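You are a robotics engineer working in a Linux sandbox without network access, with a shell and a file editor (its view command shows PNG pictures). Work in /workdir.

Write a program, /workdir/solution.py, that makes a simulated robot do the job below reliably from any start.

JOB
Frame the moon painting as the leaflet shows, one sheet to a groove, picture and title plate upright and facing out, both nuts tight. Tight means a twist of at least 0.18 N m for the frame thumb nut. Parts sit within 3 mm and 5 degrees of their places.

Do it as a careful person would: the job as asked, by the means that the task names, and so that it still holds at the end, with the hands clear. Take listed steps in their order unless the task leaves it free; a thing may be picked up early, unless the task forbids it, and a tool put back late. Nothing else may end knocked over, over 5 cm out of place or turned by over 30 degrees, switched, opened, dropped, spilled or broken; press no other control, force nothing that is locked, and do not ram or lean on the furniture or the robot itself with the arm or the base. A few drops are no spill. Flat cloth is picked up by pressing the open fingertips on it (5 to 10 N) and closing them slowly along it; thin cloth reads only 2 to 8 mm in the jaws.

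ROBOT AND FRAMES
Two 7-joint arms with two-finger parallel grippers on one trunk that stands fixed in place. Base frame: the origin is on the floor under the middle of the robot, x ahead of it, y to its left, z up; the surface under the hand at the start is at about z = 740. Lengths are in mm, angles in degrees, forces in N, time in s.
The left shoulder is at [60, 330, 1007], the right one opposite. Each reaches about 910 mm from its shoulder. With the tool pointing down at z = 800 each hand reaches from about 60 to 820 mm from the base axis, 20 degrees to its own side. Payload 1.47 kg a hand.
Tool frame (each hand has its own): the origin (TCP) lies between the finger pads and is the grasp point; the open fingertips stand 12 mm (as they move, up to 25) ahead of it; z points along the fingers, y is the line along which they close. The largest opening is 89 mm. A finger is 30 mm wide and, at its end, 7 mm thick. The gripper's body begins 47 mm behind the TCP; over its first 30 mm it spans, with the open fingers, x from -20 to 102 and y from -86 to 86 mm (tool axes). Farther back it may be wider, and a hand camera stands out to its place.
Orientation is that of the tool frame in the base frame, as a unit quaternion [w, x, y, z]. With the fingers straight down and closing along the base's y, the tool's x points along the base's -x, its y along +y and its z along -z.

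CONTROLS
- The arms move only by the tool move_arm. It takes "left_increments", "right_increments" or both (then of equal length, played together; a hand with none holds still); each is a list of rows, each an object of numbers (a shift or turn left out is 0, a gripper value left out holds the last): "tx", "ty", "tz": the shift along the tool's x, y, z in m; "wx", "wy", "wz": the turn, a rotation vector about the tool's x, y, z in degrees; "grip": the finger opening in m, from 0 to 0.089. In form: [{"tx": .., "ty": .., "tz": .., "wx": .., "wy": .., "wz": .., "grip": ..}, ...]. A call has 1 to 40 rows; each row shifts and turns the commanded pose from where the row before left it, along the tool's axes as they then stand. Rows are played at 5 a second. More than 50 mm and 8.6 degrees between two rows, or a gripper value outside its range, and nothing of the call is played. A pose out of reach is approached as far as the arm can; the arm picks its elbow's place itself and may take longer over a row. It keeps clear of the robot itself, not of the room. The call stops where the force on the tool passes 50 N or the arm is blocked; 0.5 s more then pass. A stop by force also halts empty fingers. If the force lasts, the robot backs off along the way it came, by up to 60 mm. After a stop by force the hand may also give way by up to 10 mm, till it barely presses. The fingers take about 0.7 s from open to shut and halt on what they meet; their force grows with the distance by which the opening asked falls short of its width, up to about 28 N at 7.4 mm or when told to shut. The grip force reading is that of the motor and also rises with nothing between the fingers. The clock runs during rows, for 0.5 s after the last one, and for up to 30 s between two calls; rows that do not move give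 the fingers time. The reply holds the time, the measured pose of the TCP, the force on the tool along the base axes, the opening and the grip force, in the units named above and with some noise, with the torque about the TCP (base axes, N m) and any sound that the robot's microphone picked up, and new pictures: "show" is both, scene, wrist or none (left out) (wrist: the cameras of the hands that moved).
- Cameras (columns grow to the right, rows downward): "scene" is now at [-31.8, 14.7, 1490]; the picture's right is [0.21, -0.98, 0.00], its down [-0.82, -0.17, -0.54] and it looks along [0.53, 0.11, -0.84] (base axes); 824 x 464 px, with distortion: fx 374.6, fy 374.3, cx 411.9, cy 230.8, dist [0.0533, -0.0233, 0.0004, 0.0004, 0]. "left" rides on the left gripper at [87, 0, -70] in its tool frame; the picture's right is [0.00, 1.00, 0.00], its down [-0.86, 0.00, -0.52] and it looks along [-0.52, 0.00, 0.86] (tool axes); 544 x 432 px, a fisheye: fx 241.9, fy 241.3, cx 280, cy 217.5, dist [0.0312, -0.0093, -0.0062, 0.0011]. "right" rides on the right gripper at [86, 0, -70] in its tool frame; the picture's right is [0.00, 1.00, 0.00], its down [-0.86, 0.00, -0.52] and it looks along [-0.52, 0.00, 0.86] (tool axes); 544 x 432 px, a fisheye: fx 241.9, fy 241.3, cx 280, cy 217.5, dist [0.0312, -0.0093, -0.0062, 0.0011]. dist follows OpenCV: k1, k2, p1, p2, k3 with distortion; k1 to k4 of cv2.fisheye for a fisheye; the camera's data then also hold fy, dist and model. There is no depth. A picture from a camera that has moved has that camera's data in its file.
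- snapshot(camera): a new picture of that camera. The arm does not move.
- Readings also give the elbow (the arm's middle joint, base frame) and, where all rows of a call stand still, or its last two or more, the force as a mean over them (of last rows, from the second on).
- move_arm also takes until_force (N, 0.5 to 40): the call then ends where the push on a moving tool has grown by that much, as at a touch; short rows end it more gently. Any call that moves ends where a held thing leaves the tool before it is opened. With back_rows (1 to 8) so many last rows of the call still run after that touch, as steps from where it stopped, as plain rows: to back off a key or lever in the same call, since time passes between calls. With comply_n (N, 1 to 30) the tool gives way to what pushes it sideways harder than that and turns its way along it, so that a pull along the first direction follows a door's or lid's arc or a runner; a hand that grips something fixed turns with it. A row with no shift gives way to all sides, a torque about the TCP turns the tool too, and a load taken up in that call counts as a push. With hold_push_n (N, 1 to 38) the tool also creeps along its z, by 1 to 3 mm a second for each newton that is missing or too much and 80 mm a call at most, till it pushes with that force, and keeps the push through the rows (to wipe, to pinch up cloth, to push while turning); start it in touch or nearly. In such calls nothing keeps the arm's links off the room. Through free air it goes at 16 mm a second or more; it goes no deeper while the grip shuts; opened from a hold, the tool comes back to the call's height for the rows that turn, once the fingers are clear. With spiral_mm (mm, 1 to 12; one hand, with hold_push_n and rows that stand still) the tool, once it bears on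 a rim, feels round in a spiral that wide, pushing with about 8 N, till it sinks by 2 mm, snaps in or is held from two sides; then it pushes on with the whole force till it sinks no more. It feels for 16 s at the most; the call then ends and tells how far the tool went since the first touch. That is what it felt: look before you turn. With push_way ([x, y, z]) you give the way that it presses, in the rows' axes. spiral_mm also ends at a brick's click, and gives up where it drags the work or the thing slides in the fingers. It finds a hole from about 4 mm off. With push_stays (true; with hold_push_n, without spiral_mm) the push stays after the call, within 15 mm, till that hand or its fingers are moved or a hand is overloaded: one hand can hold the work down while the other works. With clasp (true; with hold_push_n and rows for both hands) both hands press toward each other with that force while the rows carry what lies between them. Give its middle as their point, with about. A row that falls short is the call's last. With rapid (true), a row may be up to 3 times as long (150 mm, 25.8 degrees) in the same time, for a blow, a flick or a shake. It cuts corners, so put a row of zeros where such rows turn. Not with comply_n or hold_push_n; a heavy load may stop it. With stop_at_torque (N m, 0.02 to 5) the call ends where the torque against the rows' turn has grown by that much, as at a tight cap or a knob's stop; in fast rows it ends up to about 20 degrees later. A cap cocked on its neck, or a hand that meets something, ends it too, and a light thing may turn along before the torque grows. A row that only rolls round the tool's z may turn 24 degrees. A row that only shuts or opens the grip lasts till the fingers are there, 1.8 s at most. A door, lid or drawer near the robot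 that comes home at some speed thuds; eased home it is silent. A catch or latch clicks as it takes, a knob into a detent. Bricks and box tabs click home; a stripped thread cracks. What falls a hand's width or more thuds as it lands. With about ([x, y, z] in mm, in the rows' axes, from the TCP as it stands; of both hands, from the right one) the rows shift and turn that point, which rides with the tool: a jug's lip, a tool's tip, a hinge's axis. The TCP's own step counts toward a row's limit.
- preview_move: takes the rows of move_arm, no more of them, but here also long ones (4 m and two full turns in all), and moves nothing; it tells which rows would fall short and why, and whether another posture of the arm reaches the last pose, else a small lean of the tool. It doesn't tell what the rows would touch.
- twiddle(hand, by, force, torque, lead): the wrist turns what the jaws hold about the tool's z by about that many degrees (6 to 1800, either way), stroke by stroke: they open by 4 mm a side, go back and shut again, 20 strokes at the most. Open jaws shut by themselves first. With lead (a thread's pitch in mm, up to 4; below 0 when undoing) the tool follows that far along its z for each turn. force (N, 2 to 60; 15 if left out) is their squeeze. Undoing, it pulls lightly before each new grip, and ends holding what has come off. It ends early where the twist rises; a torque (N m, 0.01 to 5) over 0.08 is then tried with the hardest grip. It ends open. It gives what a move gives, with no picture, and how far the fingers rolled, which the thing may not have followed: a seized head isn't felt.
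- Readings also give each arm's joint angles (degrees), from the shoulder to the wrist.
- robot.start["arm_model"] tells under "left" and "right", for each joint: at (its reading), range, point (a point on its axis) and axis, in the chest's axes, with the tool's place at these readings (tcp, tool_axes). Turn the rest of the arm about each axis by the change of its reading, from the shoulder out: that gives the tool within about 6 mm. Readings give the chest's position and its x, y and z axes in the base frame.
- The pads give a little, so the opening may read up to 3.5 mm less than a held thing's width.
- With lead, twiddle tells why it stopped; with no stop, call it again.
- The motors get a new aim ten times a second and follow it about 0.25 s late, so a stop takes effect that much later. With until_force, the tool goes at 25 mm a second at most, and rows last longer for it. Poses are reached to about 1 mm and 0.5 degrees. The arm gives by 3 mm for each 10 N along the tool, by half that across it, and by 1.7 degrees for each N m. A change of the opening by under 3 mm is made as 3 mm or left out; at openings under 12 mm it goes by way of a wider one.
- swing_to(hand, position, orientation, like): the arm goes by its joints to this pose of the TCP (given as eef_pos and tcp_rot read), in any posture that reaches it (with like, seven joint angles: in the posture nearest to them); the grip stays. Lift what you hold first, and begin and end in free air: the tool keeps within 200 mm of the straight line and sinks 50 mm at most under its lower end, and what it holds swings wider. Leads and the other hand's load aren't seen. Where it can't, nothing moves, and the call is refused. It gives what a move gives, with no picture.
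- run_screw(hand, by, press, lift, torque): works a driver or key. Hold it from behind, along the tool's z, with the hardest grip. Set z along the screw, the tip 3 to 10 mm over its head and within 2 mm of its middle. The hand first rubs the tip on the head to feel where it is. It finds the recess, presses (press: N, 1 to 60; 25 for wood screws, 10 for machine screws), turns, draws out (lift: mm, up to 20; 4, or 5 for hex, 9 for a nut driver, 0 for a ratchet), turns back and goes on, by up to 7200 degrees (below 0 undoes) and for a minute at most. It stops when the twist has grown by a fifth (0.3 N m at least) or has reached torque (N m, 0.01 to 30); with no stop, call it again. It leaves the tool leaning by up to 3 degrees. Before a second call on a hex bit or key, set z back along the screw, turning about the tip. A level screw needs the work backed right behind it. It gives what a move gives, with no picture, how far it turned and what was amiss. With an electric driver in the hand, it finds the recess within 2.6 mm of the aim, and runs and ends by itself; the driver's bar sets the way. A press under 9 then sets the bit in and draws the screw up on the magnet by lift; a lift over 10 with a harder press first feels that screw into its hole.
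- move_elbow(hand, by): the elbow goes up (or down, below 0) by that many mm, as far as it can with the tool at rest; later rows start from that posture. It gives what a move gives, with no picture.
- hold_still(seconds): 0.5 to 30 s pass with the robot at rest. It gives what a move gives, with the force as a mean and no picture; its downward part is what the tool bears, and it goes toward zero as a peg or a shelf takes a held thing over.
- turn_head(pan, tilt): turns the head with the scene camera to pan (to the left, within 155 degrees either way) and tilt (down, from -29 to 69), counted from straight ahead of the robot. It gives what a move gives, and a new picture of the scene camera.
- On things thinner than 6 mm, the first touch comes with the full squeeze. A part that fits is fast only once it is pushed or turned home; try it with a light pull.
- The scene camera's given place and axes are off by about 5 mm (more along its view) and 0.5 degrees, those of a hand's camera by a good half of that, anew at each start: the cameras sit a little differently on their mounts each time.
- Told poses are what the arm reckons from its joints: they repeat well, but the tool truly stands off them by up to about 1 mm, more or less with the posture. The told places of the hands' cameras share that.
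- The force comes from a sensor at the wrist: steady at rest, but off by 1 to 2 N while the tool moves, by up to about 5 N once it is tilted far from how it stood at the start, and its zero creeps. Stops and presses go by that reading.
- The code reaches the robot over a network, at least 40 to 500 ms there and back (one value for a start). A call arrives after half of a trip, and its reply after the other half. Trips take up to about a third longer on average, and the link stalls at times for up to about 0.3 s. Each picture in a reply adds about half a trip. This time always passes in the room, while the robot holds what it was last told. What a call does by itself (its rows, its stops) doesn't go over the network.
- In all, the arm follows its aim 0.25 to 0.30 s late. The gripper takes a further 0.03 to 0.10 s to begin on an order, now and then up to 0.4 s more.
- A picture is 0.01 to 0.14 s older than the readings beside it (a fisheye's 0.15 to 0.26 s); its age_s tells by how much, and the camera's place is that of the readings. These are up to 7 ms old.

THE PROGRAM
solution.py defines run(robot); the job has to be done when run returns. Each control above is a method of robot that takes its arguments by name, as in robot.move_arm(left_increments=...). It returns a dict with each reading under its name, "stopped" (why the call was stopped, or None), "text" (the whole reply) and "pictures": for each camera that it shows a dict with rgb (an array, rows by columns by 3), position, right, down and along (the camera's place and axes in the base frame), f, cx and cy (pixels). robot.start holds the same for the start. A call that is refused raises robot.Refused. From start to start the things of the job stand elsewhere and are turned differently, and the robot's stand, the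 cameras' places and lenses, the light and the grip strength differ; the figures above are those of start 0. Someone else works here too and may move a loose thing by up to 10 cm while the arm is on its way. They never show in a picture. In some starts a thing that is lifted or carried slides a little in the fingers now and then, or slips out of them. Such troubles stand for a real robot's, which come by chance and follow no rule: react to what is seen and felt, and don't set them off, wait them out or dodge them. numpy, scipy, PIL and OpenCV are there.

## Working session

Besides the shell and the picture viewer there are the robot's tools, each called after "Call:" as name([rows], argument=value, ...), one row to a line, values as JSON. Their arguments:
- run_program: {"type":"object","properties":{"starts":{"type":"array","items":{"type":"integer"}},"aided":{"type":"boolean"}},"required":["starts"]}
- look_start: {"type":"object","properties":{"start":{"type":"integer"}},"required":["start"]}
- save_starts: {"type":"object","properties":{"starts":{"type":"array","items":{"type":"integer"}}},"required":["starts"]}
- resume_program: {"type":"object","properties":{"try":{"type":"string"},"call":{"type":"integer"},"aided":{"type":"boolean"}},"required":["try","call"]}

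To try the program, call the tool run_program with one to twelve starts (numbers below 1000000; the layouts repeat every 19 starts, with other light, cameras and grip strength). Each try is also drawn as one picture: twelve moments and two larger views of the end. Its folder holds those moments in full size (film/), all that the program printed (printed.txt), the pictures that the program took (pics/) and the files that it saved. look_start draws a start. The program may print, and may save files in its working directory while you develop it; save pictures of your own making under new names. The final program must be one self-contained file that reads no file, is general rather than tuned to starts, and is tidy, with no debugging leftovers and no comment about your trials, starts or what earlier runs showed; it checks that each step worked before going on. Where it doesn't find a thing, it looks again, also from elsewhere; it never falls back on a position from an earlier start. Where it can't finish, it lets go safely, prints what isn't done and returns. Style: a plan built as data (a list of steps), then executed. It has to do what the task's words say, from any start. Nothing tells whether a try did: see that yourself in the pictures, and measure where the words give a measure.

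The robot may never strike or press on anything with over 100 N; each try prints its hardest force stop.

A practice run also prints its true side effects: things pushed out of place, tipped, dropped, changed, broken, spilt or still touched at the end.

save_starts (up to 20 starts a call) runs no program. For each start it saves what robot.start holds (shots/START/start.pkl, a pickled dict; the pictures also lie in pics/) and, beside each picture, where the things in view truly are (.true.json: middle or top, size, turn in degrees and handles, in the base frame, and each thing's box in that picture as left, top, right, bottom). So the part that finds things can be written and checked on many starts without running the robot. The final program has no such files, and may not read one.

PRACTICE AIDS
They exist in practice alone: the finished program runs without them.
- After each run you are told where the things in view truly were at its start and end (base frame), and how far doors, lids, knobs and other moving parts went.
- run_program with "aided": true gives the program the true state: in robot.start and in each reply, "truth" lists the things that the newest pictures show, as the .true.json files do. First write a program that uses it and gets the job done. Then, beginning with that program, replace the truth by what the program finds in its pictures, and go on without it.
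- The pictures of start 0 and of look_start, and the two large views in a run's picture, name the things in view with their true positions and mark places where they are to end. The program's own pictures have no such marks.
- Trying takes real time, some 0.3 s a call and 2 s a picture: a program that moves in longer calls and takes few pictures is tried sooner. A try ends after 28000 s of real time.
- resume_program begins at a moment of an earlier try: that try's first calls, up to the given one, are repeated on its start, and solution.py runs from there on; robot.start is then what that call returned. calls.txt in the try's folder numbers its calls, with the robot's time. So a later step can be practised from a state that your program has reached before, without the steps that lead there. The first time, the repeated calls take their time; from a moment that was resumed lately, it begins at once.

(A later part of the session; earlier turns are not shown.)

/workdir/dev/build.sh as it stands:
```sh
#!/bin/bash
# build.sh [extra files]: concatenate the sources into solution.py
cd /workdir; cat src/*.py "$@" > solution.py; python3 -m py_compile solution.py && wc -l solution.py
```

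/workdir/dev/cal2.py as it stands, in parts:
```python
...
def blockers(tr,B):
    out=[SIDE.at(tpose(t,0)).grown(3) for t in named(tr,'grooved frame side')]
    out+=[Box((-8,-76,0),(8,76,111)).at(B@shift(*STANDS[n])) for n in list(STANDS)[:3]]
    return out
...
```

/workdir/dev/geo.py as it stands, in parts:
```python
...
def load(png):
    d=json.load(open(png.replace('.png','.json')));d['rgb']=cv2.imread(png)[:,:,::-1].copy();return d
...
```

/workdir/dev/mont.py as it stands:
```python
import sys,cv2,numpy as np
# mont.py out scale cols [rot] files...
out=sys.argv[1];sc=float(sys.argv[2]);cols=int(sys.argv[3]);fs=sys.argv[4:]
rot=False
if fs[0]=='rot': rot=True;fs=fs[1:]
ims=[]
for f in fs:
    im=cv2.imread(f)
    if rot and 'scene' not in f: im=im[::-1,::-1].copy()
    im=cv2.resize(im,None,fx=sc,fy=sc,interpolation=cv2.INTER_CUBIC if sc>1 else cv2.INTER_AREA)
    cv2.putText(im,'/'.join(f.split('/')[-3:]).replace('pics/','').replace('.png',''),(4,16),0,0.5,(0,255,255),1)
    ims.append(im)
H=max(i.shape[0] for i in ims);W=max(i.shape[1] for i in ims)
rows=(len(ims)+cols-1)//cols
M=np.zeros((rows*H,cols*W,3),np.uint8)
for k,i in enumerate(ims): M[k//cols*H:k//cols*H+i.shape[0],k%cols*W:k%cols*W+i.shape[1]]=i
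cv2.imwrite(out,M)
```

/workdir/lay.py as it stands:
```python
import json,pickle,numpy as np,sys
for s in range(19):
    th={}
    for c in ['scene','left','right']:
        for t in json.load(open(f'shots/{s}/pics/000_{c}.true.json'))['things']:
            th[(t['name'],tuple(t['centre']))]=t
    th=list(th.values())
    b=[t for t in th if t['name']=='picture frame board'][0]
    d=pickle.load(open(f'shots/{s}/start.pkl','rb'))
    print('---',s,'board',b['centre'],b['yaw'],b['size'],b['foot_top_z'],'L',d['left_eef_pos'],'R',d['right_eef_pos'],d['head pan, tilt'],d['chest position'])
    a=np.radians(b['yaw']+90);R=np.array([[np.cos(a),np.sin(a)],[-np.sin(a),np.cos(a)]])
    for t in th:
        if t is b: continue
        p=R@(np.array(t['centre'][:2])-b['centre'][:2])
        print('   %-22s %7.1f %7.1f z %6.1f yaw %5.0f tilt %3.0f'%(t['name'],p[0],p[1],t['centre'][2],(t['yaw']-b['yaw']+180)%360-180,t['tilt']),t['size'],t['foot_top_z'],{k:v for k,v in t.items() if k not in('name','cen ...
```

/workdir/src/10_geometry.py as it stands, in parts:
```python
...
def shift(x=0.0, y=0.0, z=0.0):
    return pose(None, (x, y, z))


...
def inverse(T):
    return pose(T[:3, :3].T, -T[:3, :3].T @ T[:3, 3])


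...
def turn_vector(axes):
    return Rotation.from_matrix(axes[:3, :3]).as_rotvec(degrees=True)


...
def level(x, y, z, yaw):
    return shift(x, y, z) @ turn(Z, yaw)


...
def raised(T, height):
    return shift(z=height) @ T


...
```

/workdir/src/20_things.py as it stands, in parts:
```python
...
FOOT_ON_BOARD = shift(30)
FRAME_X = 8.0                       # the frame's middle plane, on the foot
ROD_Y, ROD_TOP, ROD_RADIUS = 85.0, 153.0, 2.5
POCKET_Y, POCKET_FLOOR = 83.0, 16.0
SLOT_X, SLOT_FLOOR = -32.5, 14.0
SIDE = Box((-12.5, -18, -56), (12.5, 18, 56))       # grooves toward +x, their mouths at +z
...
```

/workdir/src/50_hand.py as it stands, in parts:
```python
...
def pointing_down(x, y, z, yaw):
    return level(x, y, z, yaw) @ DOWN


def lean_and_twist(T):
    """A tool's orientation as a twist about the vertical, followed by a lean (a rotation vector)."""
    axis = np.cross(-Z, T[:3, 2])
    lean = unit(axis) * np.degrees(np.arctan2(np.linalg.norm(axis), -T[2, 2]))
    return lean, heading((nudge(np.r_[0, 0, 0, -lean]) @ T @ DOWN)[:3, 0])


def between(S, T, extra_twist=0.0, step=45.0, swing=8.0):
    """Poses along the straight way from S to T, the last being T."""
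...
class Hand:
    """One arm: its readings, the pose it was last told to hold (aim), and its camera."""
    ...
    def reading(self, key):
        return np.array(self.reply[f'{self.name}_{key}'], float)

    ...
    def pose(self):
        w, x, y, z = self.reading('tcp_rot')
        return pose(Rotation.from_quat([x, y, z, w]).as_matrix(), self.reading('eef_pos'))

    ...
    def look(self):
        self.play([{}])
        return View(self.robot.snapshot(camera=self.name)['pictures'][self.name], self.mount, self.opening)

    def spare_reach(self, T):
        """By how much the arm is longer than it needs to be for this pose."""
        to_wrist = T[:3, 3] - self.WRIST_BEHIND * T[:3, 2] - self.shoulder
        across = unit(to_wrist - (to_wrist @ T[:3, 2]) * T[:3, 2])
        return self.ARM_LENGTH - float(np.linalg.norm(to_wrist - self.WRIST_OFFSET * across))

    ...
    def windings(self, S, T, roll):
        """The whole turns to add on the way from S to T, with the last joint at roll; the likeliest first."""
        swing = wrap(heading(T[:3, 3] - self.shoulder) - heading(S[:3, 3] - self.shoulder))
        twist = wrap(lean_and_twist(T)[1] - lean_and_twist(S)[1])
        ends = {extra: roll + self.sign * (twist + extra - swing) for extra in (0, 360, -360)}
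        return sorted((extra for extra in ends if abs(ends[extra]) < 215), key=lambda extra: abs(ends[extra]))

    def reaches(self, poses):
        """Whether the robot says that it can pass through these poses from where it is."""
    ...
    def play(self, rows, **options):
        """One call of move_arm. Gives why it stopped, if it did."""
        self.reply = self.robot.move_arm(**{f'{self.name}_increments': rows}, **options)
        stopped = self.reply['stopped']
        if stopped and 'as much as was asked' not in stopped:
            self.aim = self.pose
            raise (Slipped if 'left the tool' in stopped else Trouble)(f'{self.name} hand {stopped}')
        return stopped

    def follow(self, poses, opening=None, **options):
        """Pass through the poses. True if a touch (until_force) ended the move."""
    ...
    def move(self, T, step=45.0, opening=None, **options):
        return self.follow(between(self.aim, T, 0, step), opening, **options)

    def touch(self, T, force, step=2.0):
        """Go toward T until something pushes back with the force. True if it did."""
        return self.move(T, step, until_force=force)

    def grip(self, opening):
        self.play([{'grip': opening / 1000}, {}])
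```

```bash
cd /workdir && python3 lay.py | grep -E '^---|side|nut|rail|leaflet' | cut -c1-150 | sed 's/grooved frame side/side/; s/frame thumb nut/nut/; s/  */ /g'
```

```text
--- 0 board [392.0, 88.0, 757.0] -89.0 [800.0, 320.0, 34.0] [740.0, 774.0] L [442.5, 136.8, 1007.5] R [377.9, -267.3, 1086.6] [11.8, 57.1] [0.1, 0.1, 
 side 202.3 -39.5 z 791.0 yaw 179 tilt 49 [25.0, 36.0, 112.0] [740.0, 841.0] 
 side 201.9 -178.6 z 789.0 yaw 90 tilt 45 [25.0, 36.0, 112.0] [740.0, 837.0] 
 frame top rail -109.1 -7.1 z 759.0 yaw -179 tilt 0 [196.0, 40.0, 14.0] [752.0, 766.0] 
 nut -71.7 133.3 z 759.0 yaw -166 tilt 0 [26.0, 26.0, 14.0] [752.0, 766.0] 
 nut 91.7 -190.6 z 759.0 yaw 108 tilt 0 [26.0, 26.0, 14.0] [752.0, 766.0] 
 picture frame leaflet 318.5 28.4 z 873.0 yaw -4 tilt 0 [420.0, 193.0, 265.0] [740.0, 1005.0] 
--- 1 board [540.0, 111.0, 757.0] -92.0 [800.0, 320.0, 34.0] [740.0, 774.0] L [434.8, 158.8, 1007.0] R [419.3, -196.2, 1064.2] [10.3, 50.9] [-0.1, -0.
 side -145.1 58.0 z 808.0 yaw -156 tilt 0 [25.0, 36.0, 112.0] [752.0, 864.0] 
 side -139.0 -30.9 z 808.0 yaw 97 tilt 0 [25.0, 36.0, 112.0] [752.0, 864.0] 
 frame top rail -85.0 -1.0 z 759.0 yaw 0 tilt 0 [196.0, 40.0, 14.0] [752.0, 766.0] 
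 nut 24.1 169.9 z 759.0 yaw -173 tilt 0 [26.0, 26.0, 14.0] [752.0, 766.0] 
 nut -56.9 -146.1 z 759.0 yaw -53 tilt 0 [26.0, 26.0, 14.0] [752.0, 766.0] 
 picture frame leaflet 304.9 37.7 z 873.0 yaw 2 tilt 0 [420.0, 193.0, 265.0] [740.0, 1005.0] 
--- 2 board [434.0, 81.0, 757.0] -91.0 [800.0, 320.0, 34.0] [740.0, 774.0] L [448.9, 112.2, 1054.5] R [477.9, -238.4, 1011.9] [10.6, 55.6] [-0.0, 0.1,
 side 221.7 -152.2 z 788.0 yaw -94 tilt 46 [25.0, 36.0, 112.0] [740.0, 836.0] 
 side 6.1 -174.9 z 808.0 yaw -127 tilt 0 [25.0, 36.0, 112.0] [752.0, 864.0] 
 frame top rail -85.0 -0.5 z 759.0 yaw 0 tilt 0 [196.0, 40.0, 14.0] [752.0, 766.0] 
 nut 12.5 142.2 z 759.0 yaw -18 tilt 0 [26.0, 26.0, 14.0] [752.0, 766.0] 
 nut 141.2 -69.5 z 759.0 yaw -92 tilt 0 [26.0, 26.0, 14.0] [752.0, 766.0] 
 picture frame leaflet 348.1 -0.9 z 873.0 yaw -8 tilt 0 [420.0, 193.0, 265.0] [740.0, 1005.0] 
--- 3 board [441.0, 204.0, 757.0] -90.0 [800.0, 320.0, 34.0] [740.0, 774.0] L [402.0, 229.7, 1051.8] R [510.5, -100.0, 1043.5] [20.6, 55.1] [-0.2, -0.
 side 138.0 94.0 z 808.0 yaw -78 tilt 0 [25.0, 36.0, 112.0] [752.0, 864.0] 
 side 0.0 -179.0 z 808.0 yaw 154 tilt 0 [25.0, 36.0, 112.0] [752.0, 864.0] 
 frame top rail -85.0 1.0 z 759.0 yaw 0 tilt 0 [196.0, 40.0, 14.0] [752.0, 766.0] 
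 nut -57.0 146.0 z 759.0 yaw -10 tilt 0 [26.0, 26.0, 14.0] [752.0, 766.0] 
 nut -151.0 -107.0 z 759.0 yaw 83 tilt 0 [26.0, 26.0, 14.0] [752.0, 766.0] 
 picture frame leaflet 321.0 53.0 z 873.0 yaw 2 tilt 0 [420.0, 193.0, 265.0] [740.0, 1005.0] 
--- 4 board [435.0, 110.0, 757.0] -90.0 [800.0, 320.0, 34.0] [740.0, 774.0] L [434.3, 160.5, 1019.8] R [483.0, -331.1, 1050.4] [6.7, 58.3] [-0.1, 0.1,
 side 128.0 213.0 z 808.0 yaw -96 tilt 0 [25.0, 36.0, 112.0] [752.0, 864.0] 
 side 64.0 -175.0 z 808.0 yaw 96 tilt 0 [25.0, 36.0, 112.0] [752.0, 864.0] 
 frame top rail -65.0 -34.0 z 759.0 yaw -4 tilt 0 [196.0, 40.0, 14.0] [752.0, 766.0] 
 nut -21.0 174.0 z 759.0 yaw -15 tilt 0 [26.0, 26.0, 14.0] [752.0, 766.0] 
 nut -172.0 -140.0 z 749.0 yaw 18 tilt 23 [26.0, 26.0, 14.0] [737.0, 762.0] 
 picture frame leaflet 360.0 3.0 z 873.0 yaw -16 tilt 0 [420.0, 193.0, 265.0] [740.0, 1005.0] 
--- 5 board [426.0, 88.0, 757.0] -90.0 [800.0, 320.0, 34.0] [740.0, 774.0] L [436.3, 154.7, 1042.1] R [435.2, -156.9, 1019.7] [4.0, 57.7] [0.0, -0.1, 
 side -127.0 224.0 z 808.0 yaw -172 tilt 0 [25.0, 36.0, 112.0] [752.0, 864.0] 
 side 150.0 36.0 z 808.0 yaw 175 tilt 0 [25.0, 36.0, 112.0] [752.0, 864.0] 
 frame top rail -85.0 1.0 z 759.0 yaw 0 tilt 0 [196.0, 40.0, 14.0] [752.0, 766.0] 
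 nut -62.0 147.0 z 759.0 yaw 56 tilt 0 [26.0, 26.0, 14.0] [752.0, 766.0] 
 nut -168.0 -12.0 z 753.0 yaw 56 tilt 73 [26.0, 26.0, 14.0] [736.0, 769.0] 
 picture frame leaflet 314.0 30.0 z 873.0 yaw -1 tilt 0 [420.0, 193.0, 265.0] [740.0, 1005.0] 
--- 6 board [486.0, 164.0, 757.0] -89.0 [800.0, 320.0, 34.0] [740.0, 774.0] L [401.8, 229.7, 1038.2] R [368.0, -134.1, 1100.1] [12.5, 52.6] [-0.0, -0.
 side 138.5 29.6 z 808.0 yaw -112 tilt 0 [25.0, 36.0, 112.0] [752.0, 864.0] 
 side 64.4 -152.1 z 808.0 yaw 87 tilt 0 [25.0, 36.0, 112.0] [752.0, 864.0] 
 frame top rail -85.0 0.5 z 759.0 yaw 0 tilt 0 [196.0, 40.0, 14.0] [752.0, 766.0] 
 nut -49.2 162.9 z 759.0 yaw -44 tilt 0 [26.0, 26.0, 14.0] [752.0, 766.0] 
 nut 169.1 -54.0 z 751.0 yaw 175 tilt 53 [26.0, 26.0, 14.0] [735.0, 768.0] 
--- 7 board [485.0, 218.0, 757.0] -91.0 [800.0, 320.0, 34.0] [740.0, 774.0] L [408.4, 217.4, 1081.3] R [380.9, -91.2, 1088.7] [20.7, 52.5] [-0.1, 0.1,
 side 206.0 -112.4 z 785.0 yaw -103 tilt 54 [25.0, 36.0, 112.0] [740.0, 831.0] 
 side -142.8 -14.5 z 808.0 yaw -58 tilt 0 [25.0, 36.0, 112.0] [752.0, 864.0] 
 frame top rail -85.0 -0.5 z 759.0 yaw 0 tilt 0 [196.0, 40.0, 14.0] [752.0, 766.0] 
 nut -74.7 151.7 z 759.0 yaw 174 tilt 0 [26.0, 26.0, 14.0] [752.0, 766.0] 
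 nut 25.5 -201.6 z 759.0 yaw -170 tilt 0 [26.0, 26.0, 14.0] [752.0, 766.0] 
--- 8 board [382.0, 159.0, 757.0] -90.0 [800.0, 320.0, 34.0] [740.0, 774.0] L [382.2, 261.2, 1105.7] R [445.4, -125.1, 1013.4] [25.3, 49.1] [0.1, -0.1
 side -142.0 200.0 z 808.0 yaw 37 tilt 0 [25.0, 36.0, 112.0] [752.0, 864.0] 
 side 216.0 -68.0 z 762.0 yaw -26 tilt 84 [25.0, 36.0, 112.0] [740.0, 784.0] 
 frame top rail -83.0 8.0 z 759.0 yaw -19 tilt 0 [196.0, 40.0, 14.0] [752.0, 766.0] 
 nut -40.0 156.0 z 759.0 yaw -22 tilt 0 [26.0, 26.0, 14.0] [752.0, 766.0] 
 nut 147.0 97.0 z 759.0 yaw -127 tilt 0 [26.0, 26.0, 14.0] [752.0, 766.0] 
 picture frame leaflet 352.0 12.0 z 873.0 yaw 10 tilt 0 [420.0, 193.0, 265.0] [740.0, 1005.0] 
--- 9 board [490.0, 137.0, 757.0] -93.0 [800.0, 320.0, 34.0] [740.0, 774.0] L [420.3, 194.0, 1029.9] R [575.8, -295.0, 1006.5] [10.1, 54.7] [0.1, -0.0
 side -105.2 210.8 z 808.0 yaw 126 tilt 0 [25.0, 36.0, 112.0] [752.0, 864.0] 
 side 130.3 -116.3 z 808.0 yaw 54 tilt 0 [25.0, 36.0, 112.0] [752.0, 864.0] 
 frame top rail -85.0 -1.5 z 759.0 yaw 0 tilt 0 [196.0, 40.0, 14.0] [752.0, 766.0] 
 nut -26.9 150.8 z 759.0 yaw -179 tilt 0 [26.0, 26.0, 14.0] [752.0, 766.0] 
 nut -156.5 -167.4 z 759.0 yaw -139 tilt 0 [26.0, 26.0, 14.0] [752.0, 766.0] 
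--- 10 board [483.0, 131.0, 757.0] -91.0 [800.0, 320.0, 34.0] [740.0, 774.0] L [356.0, 163.3, 1091.6] R [422.7, -188.6, 1006.5] [13.0, 53.5] [-0.3, -0
 side 119.1 112.1 z 808.0 yaw 122 tilt 0 [25.0, 36.0, 112.0] [752.0, 864.0] 
 side -105.1 -109.9 z 808.0 yaw -141 tilt 0 [25.0, 36.0, 112.0] [752.0, 864.0] 
 frame top rail -91.6 35.4 z 759.0 yaw 158 tilt 0 [196.0, 40.0, 14.0] [752.0, 766.0] 
 nut 24.6 139.5 z 759.0 yaw 74 tilt 0 [26.0, 26.0, 14.0] [752.0, 766.0] 
 nut 25.7 -155.6 z 759.0 yaw -15 tilt 0 [26.0, 26.0, 14.0] [752.0, 766.0] 
--- 11 board [496.0, 263.0, 757.0] -89.0 [800.0, 320.0, 34.0] [740.0, 774.0] L [398.6, 355.7, 1059.0] R [455.1, -84.0, 1049.0] [19.0, 52.2] [0.2, 0.0,
 side 51.2 -158.9 z 808.0 yaw -45 tilt 0 [25.0, 36.0, 112.0] [752.0, 864.0] 
 side -150.5 -29.4 z 808.0 yaw -13 tilt 0 [25.0, 36.0, 112.0] [752.0, 864.0] 
 frame top rail -85.0 0.5 z 759.0 yaw 0 tilt 0 [196.0, 40.0, 14.0] [752.0, 766.0] 
 nut -76.1 164.4 z 759.0 yaw -109 tilt 0 [26.0, 26.0, 14.0] [752.0, 766.0] 
 nut 130.6 -83.3 z 759.0 yaw 130 tilt 0 [26.0, 26.0, 14.0] [752.0, 766.0] 
--- 12 board [380.0, 254.0, 757.0] -91.0 [800.0, 320.0, 34.0] [740.0, 774.0] L [413.6, 337.3, 1022.9] R [458.2, -65.2, 1017.4] [26.6, 56.7] [0.0, -0.0
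 side -144.2 123.5 z 808.0 yaw 0 tilt 0 [25.0, 36.0, 112.0] [752.0, 864.0] 
 side 146.3 43.6 z 808.0 yaw -16 tilt 0 [25.0, 36.0, 112.0] [752.0, 864.0] 
 frame top rail -85.0 -0.5 z 759.0 yaw 0 tilt 0 [196.0, 40.0, 14.0] [752.0, 766.0] 
 nut 5.9 179.1 z 759.0 yaw 103 tilt 0 [26.0, 26.0, 14.0] [752.0, 766.0] 
 nut 137.6 -33.6 z 759.0 yaw -142 tilt 0 [26.0, 26.0, 14.0] [752.0, 766.0] 
 picture frame leaflet 328.8 -99.3 z 873.0 yaw 13 tilt 0 [420.0, 193.0, 265.0] [740.0, 1005.0] 
--- 13 board [393.0, 168.0, 757.0] -91.0 [800.0, 320.0, 34.0] [740.0, 774.0] L [406.4, 220.9, 1061.6] R [445.5, -125.5, 1027.1] [17.5, 56.9] [0.1, -0.
 side 144.4 34.5 z 808.0 yaw -20 tilt 0 [25.0, 36.0, 112.0] [752.0, 864.0] 
 side 108.9 -48.1 z 808.0 yaw 56 tilt 0 [25.0, 36.0, 112.0] [752.0, 864.0] 
 frame top rail -85.0 0.5 z 759.0 yaw 0 tilt 0 [196.0, 40.0, 14.0] [752.0, 766.0] 
 nut -19.9 165.7 z 759.0 yaw 0 tilt 0 [26.0, 26.0, 14.0] [752.0, 766.0] 
 nut -149.0 58.4 z 759.0 yaw -128 tilt 0 [26.0, 26.0, 14.0] [752.0, 766.0] 
 picture frame leaflet 318.1 55.6 z 873.0 yaw -2 tilt 0 [420.0, 193.0, 265.0] [740.0, 1005.0] 
--- 14 board [385.0, 104.0, 757.0] -90.0 [800.0, 320.0, 34.0] [740.0, 774.0] L [439.5, 144.7, 1014.2] R [425.8, -244.7, 1024.5] [7.1, 58.1] [-0.1, 0.2
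 side 113.0 281.0 z 808.0 yaw -30 tilt 0 [25.0, 36.0, 112.0] [752.0, 864.0] 
 side 8.0 -168.0 z 808.0 yaw -23 tilt 0 [25.0, 36.0, 112.0] [752.0, 864.0] 
 frame top rail -91.0 -40.0 z 759.0 yaw -7 tilt 0 [196.0, 40.0, 14.0] [752.0, 766.0] 
 nut -69.0 91.0 z 759.0 yaw -136 tilt 0 [26.0, 26.0, 14.0] [752.0, 766.0] 
 nut 146.0 -9.0 z 759.0 yaw -28 tilt 0 [26.0, 26.0, 14.0] [752.0, 766.0] 
 picture frame leaflet 314.0 11.0 z 873.0 yaw -6 tilt 0 [420.0, 193.0, 265.0] [740.0, 1005.0] 
--- 15 board [440.0, 100.0, 757.0] -88.0 [800.0, 320.0, 34.0] [740.0, 774.0] L [362.4, 148.5, 1088.1] R [397.0, -237.5, 1045.7] [8.8, 57.1] [0.0, 0.2,
 side -94.6 300.5 z 808.0 yaw -76 tilt 0 [25.0, 36.0, 112.0] [752.0, 864.0] 
 side -150.1 -84.8 z 808.0 yaw -172 tilt 0 [25.0, 36.0, 112.0] [752.0, 864.0] 
 frame top rail -88.9 33.1 z 759.0 yaw 179 tilt 0 [196.0, 40.0, 14.0] [752.0, 766.0] 
 nut 18.5 156.5 z 759.0 yaw 97 tilt 0 [26.0, 26.0, 14.0] [752.0, 766.0] 
 nut -33.0 -141.9 z 759.0 yaw 151 tilt 0 [26.0, 26.0, 14.0] [752.0, 766.0] 
--- 16 board [485.0, 110.0, 757.0] -90.0 [800.0, 320.0, 34.0] [740.0, 774.0] L [431.2, 167.6, 1039.2] R [433.0, -163.9, 1048.1] [12.2, 53.2] [-0.0, -0
 side 235.0 -182.0 z 758.0 yaw -7 tilt 90 [25.0, 36.0, 112.0] [740.0, 776.0] 
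 side 149.0 97.0 z 808.0 yaw -10 tilt 0 [25.0, 36.0, 112.0] [752.0, 864.0] 
 frame top rail -93.0 -47.0 z 759.0 yaw 22 tilt 0 [196.0, 40.0, 14.0] [752.0, 766.0] 
 nut -109.0 166.0 z 759.0 yaw 170 tilt 0 [26.0, 26.0, 14.0] [752.0, 766.0] 
 nut -172.0 105.0 z 750.0 yaw 106 tilt 26 [26.0, 26.0, 14.0] [736.0, 763.0] 
 picture frame leaflet 295.0 107.0 z 873.0 yaw 3 tilt 0 [420.0, 193.0, 265.0] [740.0, 1005.0] 
--- 17 board [440.0, 148.0, 757.0] -90.0 [800.0, 320.0, 34.0] [740.0, 774.0] L [414.6, 205.2, 1066.1] R [443.0, -131.8, 1011.6] [19.1, 54.4] [0.1, 0.1
 side 140.0 256.0 z 808.0 yaw 31 tilt 0 [25.0, 36.0, 112.0] [752.0, 864.0] 
 side 141.0 12.0 z 808.0 yaw -53 tilt 0 [25.0, 36.0, 112.0] [752.0, 864.0] 
 frame top rail -88.0 -14.0 z 759.0 yaw -166 tilt 0 [196.0, 40.0, 14.0] [752.0, 766.0] 
 nut -69.0 176.0 z 759.0 yaw 113 tilt 0 [26.0, 26.0, 14.0] [752.0, 766.0] 
 nut -58.0 -174.0 z 759.0 yaw -126 tilt 0 [26.0, 26.0, 14.0] [752.0, 766.0] 
 picture frame leaflet 338.0 0.0 z 873.0 yaw 11 tilt 0 [420.0, 193.0, 265.0] [740.0, 1005.0] 
--- 18 board [483.0, 141.0, 757.0] -90.0 [800.0, 320.0, 34.0] [740.0, 774.0] L [427.1, 177.9, 1068.2] R [415.9, -201.7, 1045.4] [8.8, 53.4] [0.1, -0.2
 side -151.0 255.0 z 808.0 yaw 121 tilt 0 [25.0, 36.0, 112.0] [752.0, 864.0] 
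 side 137.0 -47.0 z 808.0 yaw -137 tilt 0 [25.0, 36.0, 112.0] [752.0, 864.0] 
 frame top rail -109.0 -31.0 z 759.0 yaw 175 tilt 0 [196.0, 40.0, 14.0] [752.0, 766.0] 
 nut -92.0 172.0 z 759.0 yaw 117 tilt 0 [26.0, 26.0, 14.0] [752.0, 766.0] 
 nut 133.0 -155.0 z 759.0 yaw -149 tilt 0 [26.0, 26.0, 14.0] [752.0, 766.0] 
```

View /workdir/start0/pics/000_scene.png

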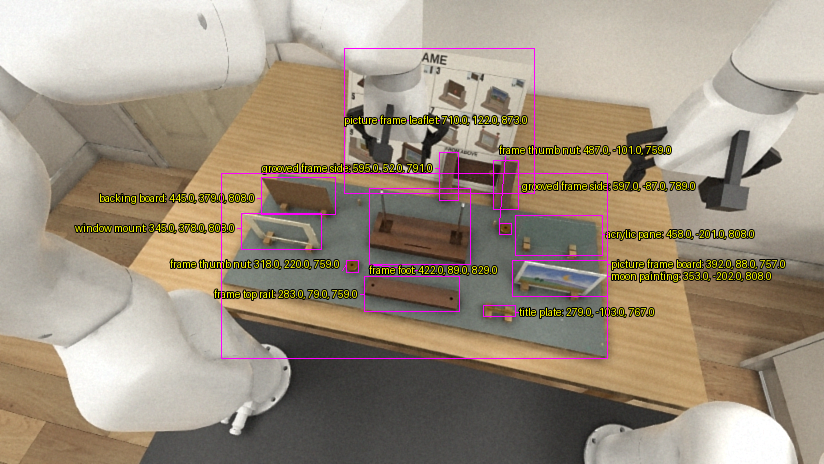

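```bash
cd /workdir && sed -i 's/^ROD_Y, ROD_TOP, ROD_RADIUS = 85.0/ROD_Y, ROD_TOP, ROD_RADIUS = 83.8/; s/^POCKET_Y, POCKET_FLOOR = 83.0/POCKET_Y, POCKET_FLOOR = 81.8/; s/^SLOT_X, SLOT_FLOOR = -32.5/SLOT_X, SLOT_FLOOR = -32.1/' src/20_things.py
cat > dev/xlib.py <<'EOF'
import pickle, json
np.set_printoptions(precision=1,suppress=True,linewidth=170)
SHOTS=[]
def travel(h,T,opening=None,step=45):
    roll=h.reading('joint angles')[6]
    for extra in h.windings(h.aim,T,roll):
        way=between(h.aim,T,extra,step)
        if h.reaches(way):
            h.follow(way,opening); return True
    print('unreachable',h.name,T[:3,3].round(),round(lean_and_twist(T)[1]),'spare %.0f roll %.0f'%(h.spare_reach(T),h.roll(T))); return False
def shot(h,tag=''):
    v=h.look(); SHOTS.append((h.name,v.picture,h.opening,tag)); pickle.dump(dict(views=[s[:3] for s in SHOTS],tags=[s[3] for s in SHOTS],mounts={h.name:h.mount.told},truth=None),open('survey.pkl','wb')); return v
def st(h,tag):
    print(tag,'p',h.pose[:3,3],'F',h.force,'T',h.reading('wrist_torque').round(2).tolist(),'open',h.opening,'t',h.reply['t'],h.reply.get('sound',''))
def tp(t,dy=90): return level(*t['centre'],t['yaw']+dy)
def named(tr,n): return [t for t in tr if t['name']==n]
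def scene(robot): return robot.snapshot(camera='scene')['truth']
def brief(tr,*names):
    for t in tr:
        if any(n in t['name'] for n in names): print('   ',t['name'],t['centre'],t['yaw'],t['tilt'])
EOF
cat > dev/x_phys.py <<'EOF'
def run(robot):
    L,R=Hand(robot,'left'),Hand(robot,'right')
    travel(R,pointing_down(330,-480,1100,-90))
    travel(L,pointing_down(300,560,1100,90))
    tr=robot.turn_head(pan=22,tilt=52)['truth']
    B=level(441,204,752,0);F=B@FOOT_ON_BOARD
    sides=named(tr,'grooved frame side')
    sides.sort(key=lambda t:-t['centre'][1])
    for t,sg in zip(sides,(1,-1)):
        S=tp(t,0); G=F@level(FRAME_X,sg*POCKET_Y,POCKET_FLOOR+56,-90*sg)
        best=min((0,180),key=lambda a:max(abs(L.roll(P@pointing_down(0,0,51,a))) for P in (S,G)))
        H=pointing_down(0,0,51,best)
        travel(L,raised(S@H,160),60); shot(L,'pre side')
        L.move(S@H,25); L.grip(0); st(L,'gripped')
        L.move(raised(S@H,170),20); shot(L,'held side')
        travel(L,raised(G@H,160)); shot(L,'side over rod')
        L.move(raised(G@H,140),20)
        hit=L.touch(raised(G@H,125),4); st(L,'rod touch %s'%hit)
        if hit:
            L.play([{}]*3,hold_push_n=8,spiral_mm=4); print(L.reply['text'][-300:]); L.aim=pose(L.aim[:3,:3],L.pose[:3,3]); st(L,'spiral')
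        hit=L.touch(shift(0,0,(G@H)[2,3]-2-L.aim[2,3])@L.aim,8,5); st(L,'seat %s want %.1f'%(hit,(G@H)[2,3]))
        L.grip(55); L.move(raised(L.aim,90)); shot(L,'side seated')
    travel(L,pointing_down(300,560,1100,90))
    brief(scene(robot),'side','foot')
EOF
dev/build.sh dev/xlib.py dev/x_phys.py
```

```text
580 solution.py
```

Call:
run_program(starts=[3], aided=true)

```text
start 3: the program crashed; ended at 34 s after 21 calls; force stops 0; side effects: frame side0 is still touched; picture: runs/008_start3/film.png
truly, at the start (base frame, mm): frame foot middle [471.0, 204.0, 829.0], turned -90.0 degrees; grooved frame side middle [579.0, 298.0, 808.0], turned -168.0 degrees; grooved frame side middle [441.0, 25.0, 808.0], turned 64.0 degrees; backing board middle [501.0, 494.0, 808.0], turned -90.0 degrees; moon painting middle [396.0, -85.0, 808.0], turned -90.0 degrees; window mount middle [401.0, 495.0, 808.0], turned -90.0 degrees; acrylic pane middle [501.0, -86.0, 808.0], turned -90.0 degrees; frame top rail middle [356.0, 205.0, 759.0], turned -90.0 degrees; title plate middle [325.0, 15.0, 767.0], turned -90.0 degrees; frame thumb nut middle [384.0, 350.0, 759.0], turned -100.0 degrees; frame thumb nut middle [290.0, 97.0, 759.0], turned -7.0 degrees; picture frame board middle [441.0, 204.0, 757.0], turned -90.0 degrees; picture frame leaflet middle [762.0, 257.0, 873.0], turned -88.0 degrees
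truly, at the end (base frame, mm): frame foot middle [472.0, 204.0, 829.0], turned -91.0 degrees; grooved frame side middle [479.0, 284.0, 951.0], turned -90.0 degrees; grooved frame side middle [441.0, 25.0, 808.0], turned 64.0 degrees; backing board middle [501.0, 494.0, 808.0], turned -90.0 degrees; moon painting middle [396.0, -85.0, 808.0], turned -90.0 degrees; window mount middle [401.0, 495.0, 808.0], turned -90.0 degrees; acrylic pane middle [501.0, -86.0, 808.0], turned -90.0 degrees; frame top rail middle [356.0, 205.0, 759.0], turned -90.0 degrees; title plate middle [325.0, 15.0, 767.0], turned -90.0 degrees; frame thumb nut middle [384.0, 350.0, 759.0], turned -100.0 degrees; frame thumb nut middle [290.0, 97.0, 759.0], turned -7.0 degrees; picture frame board middle [441.0, 204.0, 757.0], turned -90.0 degrees; picture frame leaflet middle [762.0, 257.0, 873.0], turned -88.0 degrees
gripped p [578.2 297.3 858.9] F [-0.2  0.1  0.4] T [-0.07, -0.04, -0.01] open 36.0 t 16.6 
rod touch True p [ 478.6  285.  1012.2] F [ 0.  -0.7  0.3] T [0.08, 0.02, 0.0] open 36.0 t 27.3 
Traceback (most recent call last):
  File "solution.py", line 576, in run
    L.play([{}]*3,hold_push_n=8,spiral_mm=4); print(L.reply['text'][-300:]); L.aim=pose(L.aim[:3,:3],L.pose[:3,3]); st(L,'spiral')
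    ~~~~~~^^^^^^^^^^^^^^^^^^^^^^^^^^^^^^^^^^
  File "solution.py", line 498, in play
    raise (Slipped if 'left the tool' in stopped else Trouble)(f'{self.name} hand {stopped}')
<run_path>.Trouble: left hand stopped in row 3 (left hand): it sank and bears again, or is held from two sides; the commanded pose is now the measured one
```

```bash
cd /workdir && ls runs/008_start3 runs/008_start3/pics && cat runs/008_start3/calls.txt | cut -c1-200 | tail -12 && python3 dev/mont.py pics/m.png 1.3 3 runs/008_start3/pics/*left.png
```

```text
runs/008_start3:
calls.txt
film
film.png
pics
printed.txt
solution.py
survey.pkl

runs/008_start3/pics:
000_left.json
000_left.png
000_right.json
000_right.png
000_scene.json
000_scene.png
006_scene.json
006_scene.png
010_left.json
010_left.png
017_left.json
017_left.png
021_left.json
021_left.png
10 15.0 s move_arm
11 16.6 s move_arm
12 19.1 s move_arm
13 20.0 s move_arm
14 20.2 s snapshot
15 20.5 s preview_move
16 23.2 s move_arm
17 24.2 s move_arm
18 24.4 s snapshot
19 25.6 s move_arm
20 27.3 s move_arm
21 33.9 s move_arm
```

View /workdir/pics/m.png

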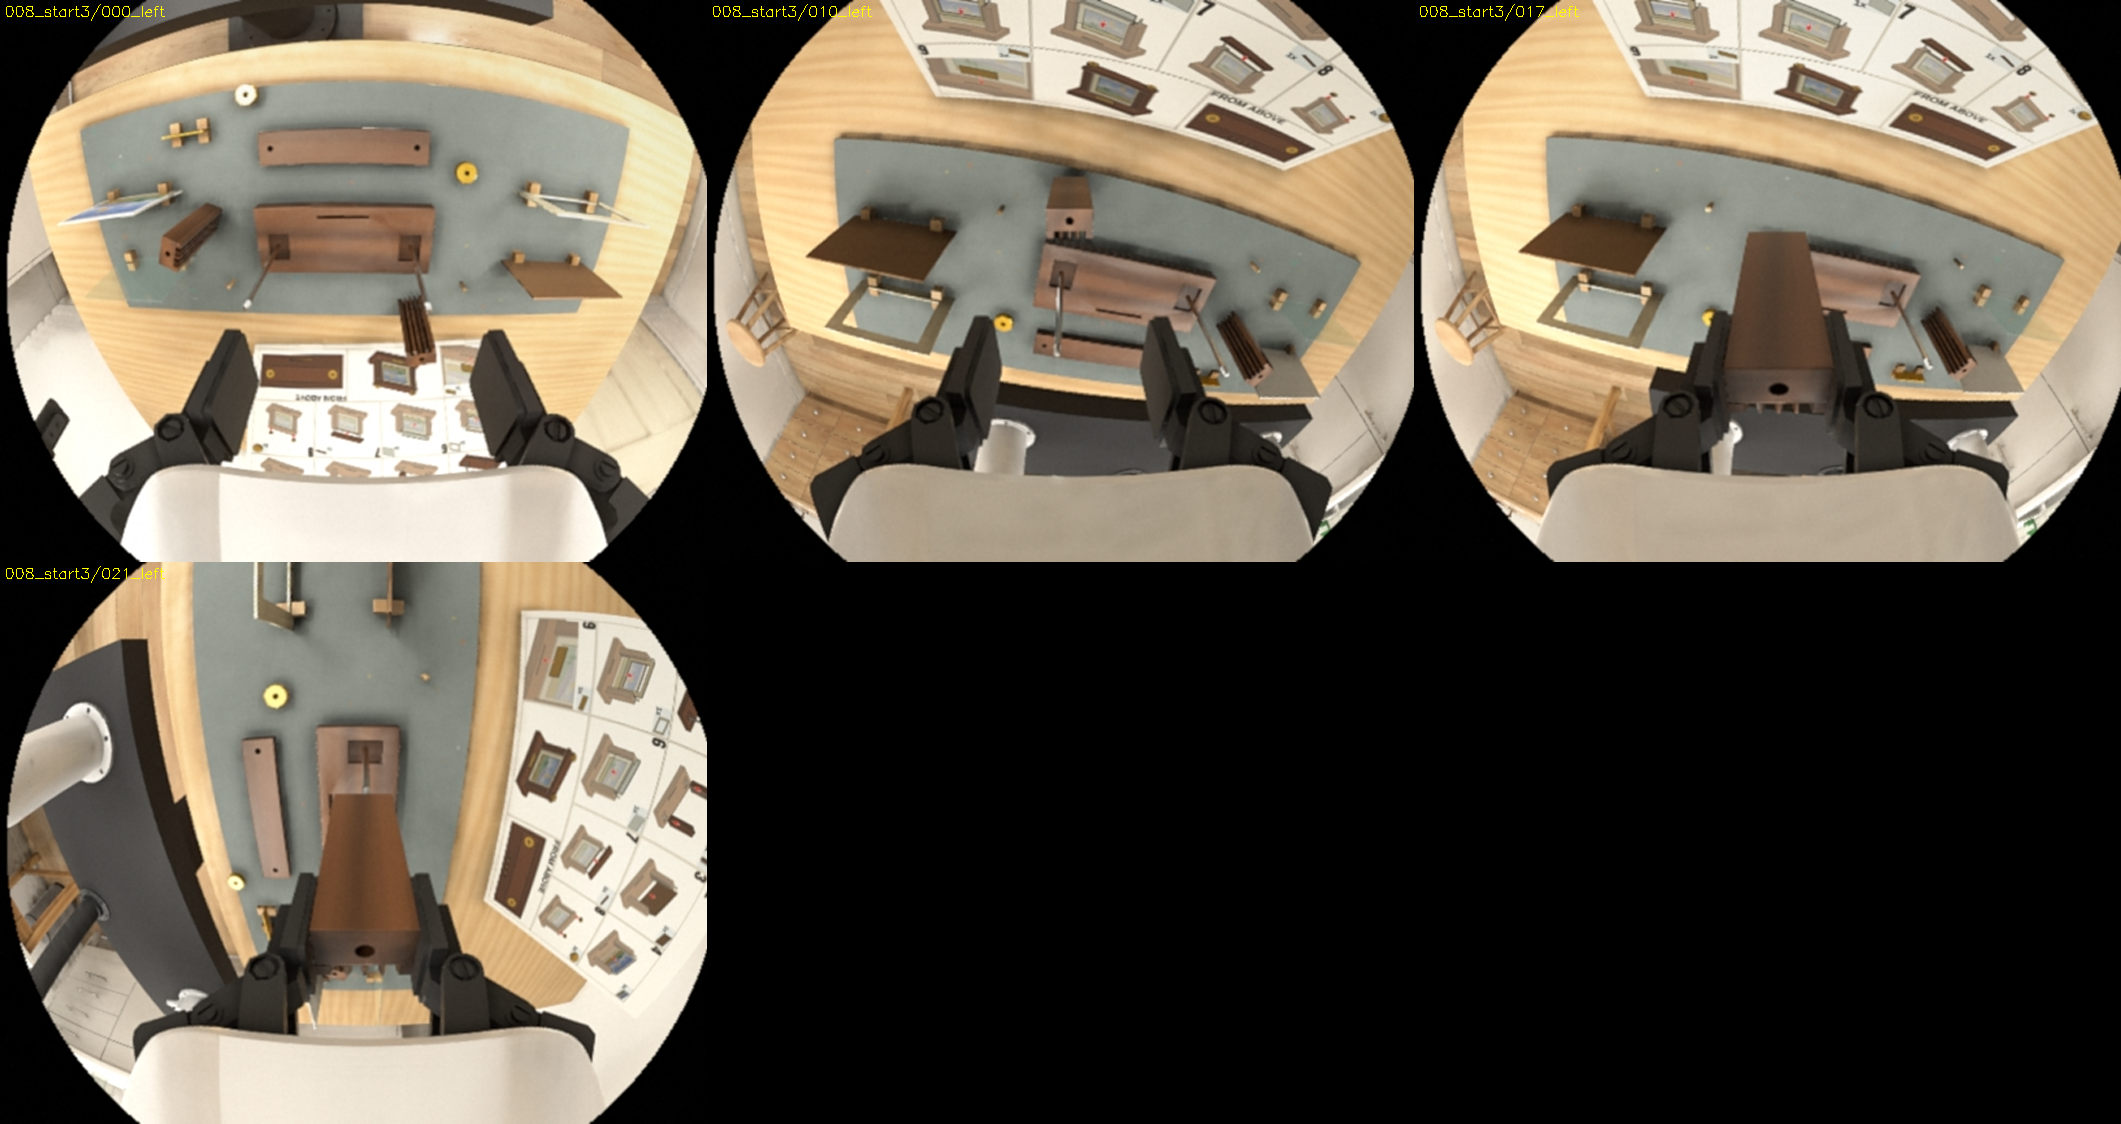

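```bash
cd /workdir && python3 - <<'EOF'
import re
p='src/50_hand.py';s=open(p).read()
s=s.replace("if stopped and 'as much as was asked' not in stopped:","if stopped and 'as much as was asked' not in stopped and 'spiral_mm' not in options:")
open(p,'w').write(s)
EOF
sed -i "s/print(L.reply\['text'\]\[-300:\])/print(L.reply['stopped'],L.reply['text'][-200:])/" dev/x_phys.py; dev/build.sh dev/xlib.py dev/x_phys.py
```

```text
580 solution.py
```

Call:
run_program(starts=[3], aided=true)

```text
start 3: the program ran to its end; ended at 71 s after 48 calls; force stops 0; side effects: none; picture: runs/009_start3/film.png
truly, at the start (base frame, mm): frame foot middle [471.0, 204.0, 829.0], turned -90.0 degrees; grooved frame side middle [579.0, 298.0, 808.0], turned -168.0 degrees; grooved frame side middle [441.0, 25.0, 808.0], turned 64.0 degrees; backing board middle [501.0, 494.0, 808.0], turned -90.0 degrees; moon painting middle [396.0, -85.0, 808.0], turned -90.0 degrees; window mount middle [401.0, 495.0, 808.0], turned -90.0 degrees; acrylic pane middle [501.0, -86.0, 808.0], turned -90.0 degrees; frame top rail middle [356.0, 205.0, 759.0], turned -90.0 degrees; title plate middle [325.0, 15.0, 767.0], turned -90.0 degrees; frame thumb nut middle [384.0, 350.0, 759.0], turned -100.0 degrees; frame thumb nut middle [290.0, 97.0, 759.0], turned -7.0 degrees; picture frame board middle [441.0, 204.0, 757.0], turned -90.0 degrees; picture frame leaflet middle [762.0, 257.0, 873.0], turned -88.0 degrees
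truly, at the end (base frame, mm): frame foot middle [471.0, 204.0, 829.0], turned -90.0 degrees; grooved frame side middle [481.0, 286.0, 830.0], turned -73.0 degrees; grooved frame side middle [479.0, 123.0, 824.0], turned 90.0 degrees; backing board middle [501.0, 494.0, 808.0], turned -90.0 degrees; moon painting middle [396.0, -85.0, 808.0], turned -90.0 degrees; window mount middle [401.0, 495.0, 808.0], turned -90.0 degrees; acrylic pane middle [501.0, -86.0, 808.0], turned -90.0 degrees; frame top rail middle [356.0, 205.0, 759.0], turned -90.0 degrees; title plate middle [325.0, 15.0, 767.0], turned -90.0 degrees; frame thumb nut middle [384.0, 350.0, 759.0], turned -100.0 degrees; frame thumb nut middle [290.0, 97.0, 759.0], turned -7.0 degrees
gripped p [579.1 297.4 858.2] F [ 0.2 -0.2  0.2] T [0.01, 0.05, -0.01] open 36.0 t 19.0 
rod touch False p [ 480.   285.3 1000.4] F [1.2 0.  1.9] T [0.08, -0.2, 0.0] open 36.0 t 30.2 
seat True want 875.0 p [ 479.9  285.1 1000.4] F [-0.1 -0.8  0.9] T [-0.02, -0.05, 0.0] open 36.0 t 31.4 
gripped p [439.8  25.1 860.2] F [-0.2  0.   0.4] T [-0.01, -0.03, -0.01] open 36.0 t 46.7 
rod touch False p [ 478.5  122.  1000.5] F [ 0.3  0.2 -0.2] T [-0.03, 0.05, 0.0] open 36.0 t 56.9 
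seat True want 875.0 p [478.9 121.7 876.2] F [-0.3  0.   0.7] T [0.05, -0.01, -0.01] open 36.0 t 63.1 
    frame foot [471.0, 204.0, 829.0] -90.0 0
    grooved frame side [481.0, 286.0, 830.0] -73.0 0
    grooved frame side [479.0, 123.0, 824.0] 90.0 0
```

```bash
cd /workdir && cat > dev/x_noise.py <<'EOF'
def run(robot):
    np.set_printoptions(precision=2)
    L=Hand(robot,'left'); L.resync=lambda:None
    def rep(tag):
        off=inverse(L.aim)@L.pose; print(tag,(L.pose[:3,3]-L.aim[:3,3]),L.aim[:3,:3]@turn_vector(off),'F',L.force)
    T=pointing_down(470,250,1000,90)
    travel(L,T); rep('long'); L.play([{}]); rep('still'); L.play([{}]); rep('still')
    for i in range(5): L.move(raised(L.aim,-1)); rep('down1')
    for i in range(3): L.move(shift(0.5)@L.aim); rep('x.5')
    for i in range(3): L.move(raised(L.aim,-10),2); rep('down10/2')
    for i in range(3): L.touch(raised(L.aim,-10),4,2); rep('touch10/2')
    for i in range(3): L.move(raised(L.aim,30),15); rep('up30'); L.play([{}]); rep('still')
    for i in range(2):
        travel(L,pointing_down(400,0,1000,30)); rep('long'); L.play([{}]); rep('still')
        travel(L,T); rep('long'); L.play([{}]); rep('still')
EOF
dev/build.sh dev/xlib.py dev/x_noise.py
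```

```text
571 solution.py
```

Call:
resume_program(try="009_start3", call=48, aided=true)

```text
start 3: the program crashed; ended at 71 s after 0 calls; force stops 0; side effects: none; picture: runs/010_start3/film.png
truly, at the start (base frame, mm): frame foot middle [471.0, 204.0, 829.0], turned -90.0 degrees; grooved frame side middle [579.0, 298.0, 808.0], turned -168.0 degrees; grooved frame side middle [441.0, 25.0, 808.0], turned 64.0 degrees; backing board middle [501.0, 494.0, 808.0], turned -90.0 degrees; moon painting middle [396.0, -85.0, 808.0], turned -90.0 degrees; window mount middle [401.0, 495.0, 808.0], turned -90.0 degrees; acrylic pane middle [501.0, -86.0, 808.0], turned -90.0 degrees; frame top rail middle [356.0, 205.0, 759.0], turned -90.0 degrees; title plate middle [325.0, 15.0, 767.0], turned -90.0 degrees; frame thumb nut middle [384.0, 350.0, 759.0], turned -100.0 degrees; frame thumb nut middle [290.0, 97.0, 759.0], turned -7.0 degrees; picture frame board middle [441.0, 204.0, 757.0], turned -90.0 degrees; picture frame leaflet middle [762.0, 257.0, 873.0], turned -88.0 degrees
truly, at the end (base frame, mm): frame foot middle [471.0, 204.0, 829.0], turned -90.0 degrees; grooved frame side middle [481.0, 286.0, 830.0], turned -73.0 degrees; grooved frame side middle [479.0, 123.0, 824.0], turned 90.0 degrees; backing board middle [501.0, 494.0, 808.0], turned -90.0 degrees; moon painting middle [396.0, -85.0, 808.0], turned -90.0 degrees; window mount middle [401.0, 495.0, 808.0], turned -90.0 degrees; acrylic pane middle [501.0, -86.0, 808.0], turned -90.0 degrees; frame top rail middle [356.0, 205.0, 759.0], turned -90.0 degrees; title plate middle [325.0, 15.0, 767.0], turned -90.0 degrees; frame thumb nut middle [384.0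, 350.0, 759.0], turned -100.0 degrees; frame thumb nut middle [290.0, 97.0, 759.0], turned -7.0 degrees
Traceback (most recent call last):
  File "solution.py", line 559, in run
    L=Hand(robot,'left'); L.resync=lambda:None
  File "solution.py", line 441, in __init__
    self.mount = Mount(self.aim, robot.start['pictures'][name])
                                 ~~~~~~~~~~~~~~~~~~~~~~~^^^^^^
KeyError: 'left'
```

```bash
cd /workdir && python3 -c "
import pickle;d=pickle.load(open('shots/3/start.pkl','rb'));print(d.keys());print(d['arm_model'])" && cat >> dev/xlib.py <<'EOF'
def revive(robot):
    if 'arm_model' in robot.start and len(robot.start.get('pictures',{}))==3: return
    r=robot.move_arm(left_increments=[{}],right_increments=[{}],show='both')
    r.setdefault('arm_model',{'left':{'point':[[60,330,0]]},'right':{'point':[[60,-330,0]]}})
    robot.start=r
EOF
sed -i 's/^    np.set_printoptions(precision=2)/    np.set_printoptions(precision=2); revive(robot)/' dev/x_noise.py; dev/build.sh dev/xlib.py dev/x_noise.py
```

```text
dict_keys(['stopped', 'text', 't', 'left_eef_pos', 'left_tcp_rot', 'left_contact_force', 'left_wrist_torque', 'left_opening', 'left_grip_force', 'left_joint angles', 'left_elbow', 'right_eef_pos', 'right_tcp_rot', 'right_contact_force', 'right_wrist_torque', 'right_opening', 'right_grip_force', 'right_joint angles', 'right_elbow', 'chest position', 'chest axes', 'head pan, tilt', 'pictures', 'arm_model'])
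{'left': {'at': [82.25, -41.17, -47.41, 124.45, -29.09, 86.61, -135.14], 'range': [[-175.0, 175.0], [-116.0, 118.0], [-175.0, 175.0], [-3.0, 181.0], [-175.0, 175.0], [-95.0, 178.0], [-175.0, 175.0]], 'point': [[60.0, 330.0, 0.0], [60.0, 330.0, 0.0], [34.0, 521.1, 220.6], [75.9, 499.8, 244.0], [347.9, 282.8, 291.6], [347.9, 282.8, 291.6], [401.9, 229.3, 194.6]], 'axis': [[0.0, 0.0, -1.0], [0.9909, 0.1348, 0.0], [0.0887, -0.6522, -0.7528], [0.5958, 0.6404, -0.4846], [-0.7085, 0.7033, 0.0585], [0.7046, 0.7096, 0.0009], [-0.0011, -0.0002, 1.0]], 'slides': [False, False, False, False, False, False, False], 'tcp': [402.1, 229.3, 44.8], 'tool_axes': [[-1.0, -0.0012, -0.0011], [-0.0012, 1.0, 0.0002], [0.0011, 0.0002, -1.0]]}, 'right': {'at': [5.97, 5.51, 22.25, 98.28, -2.13, 76.59, -151.38], 'range': [[-175.0, 175.0], [-116.0, 118.0], [-175.0, 175.0], [-3.0, 181.0], [-175.0, 175.0], [-95.0, 178.0], [-175.0, 175.0]], 'point': [[60.0, -330.0, 0.0], [60.0, -330.0, 0.0], [88.0, -327.1, 291.6], [134.0, -302.3, 287.0], [443.6, -136.6, 283.1], [443.6, -136.6, 283.1], [510.4, -100.2, 186.2]], 'axis': [[0.0, 0.0, 1.0], [-0.104, 0.9946, 0.0], [0.0954, 0.01, 0.9954], [-0.4711, 0.8813, 0.0363], [0.854, 0.4661, -0.2313], [-0.479, 0.8778, 0.0001], [0.0006, 0.0004, -1.0]], 'slides': [False, False, False, False, False, False, False], 'tcp': [510.4, -100.1, 36.4], 'tool_axes': [[-1.0, 0.0, -0.0006], [0.0, 1.0, 0.0004], [0.0006, 0.0004, -1.0]]}}
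576 solution.py
```

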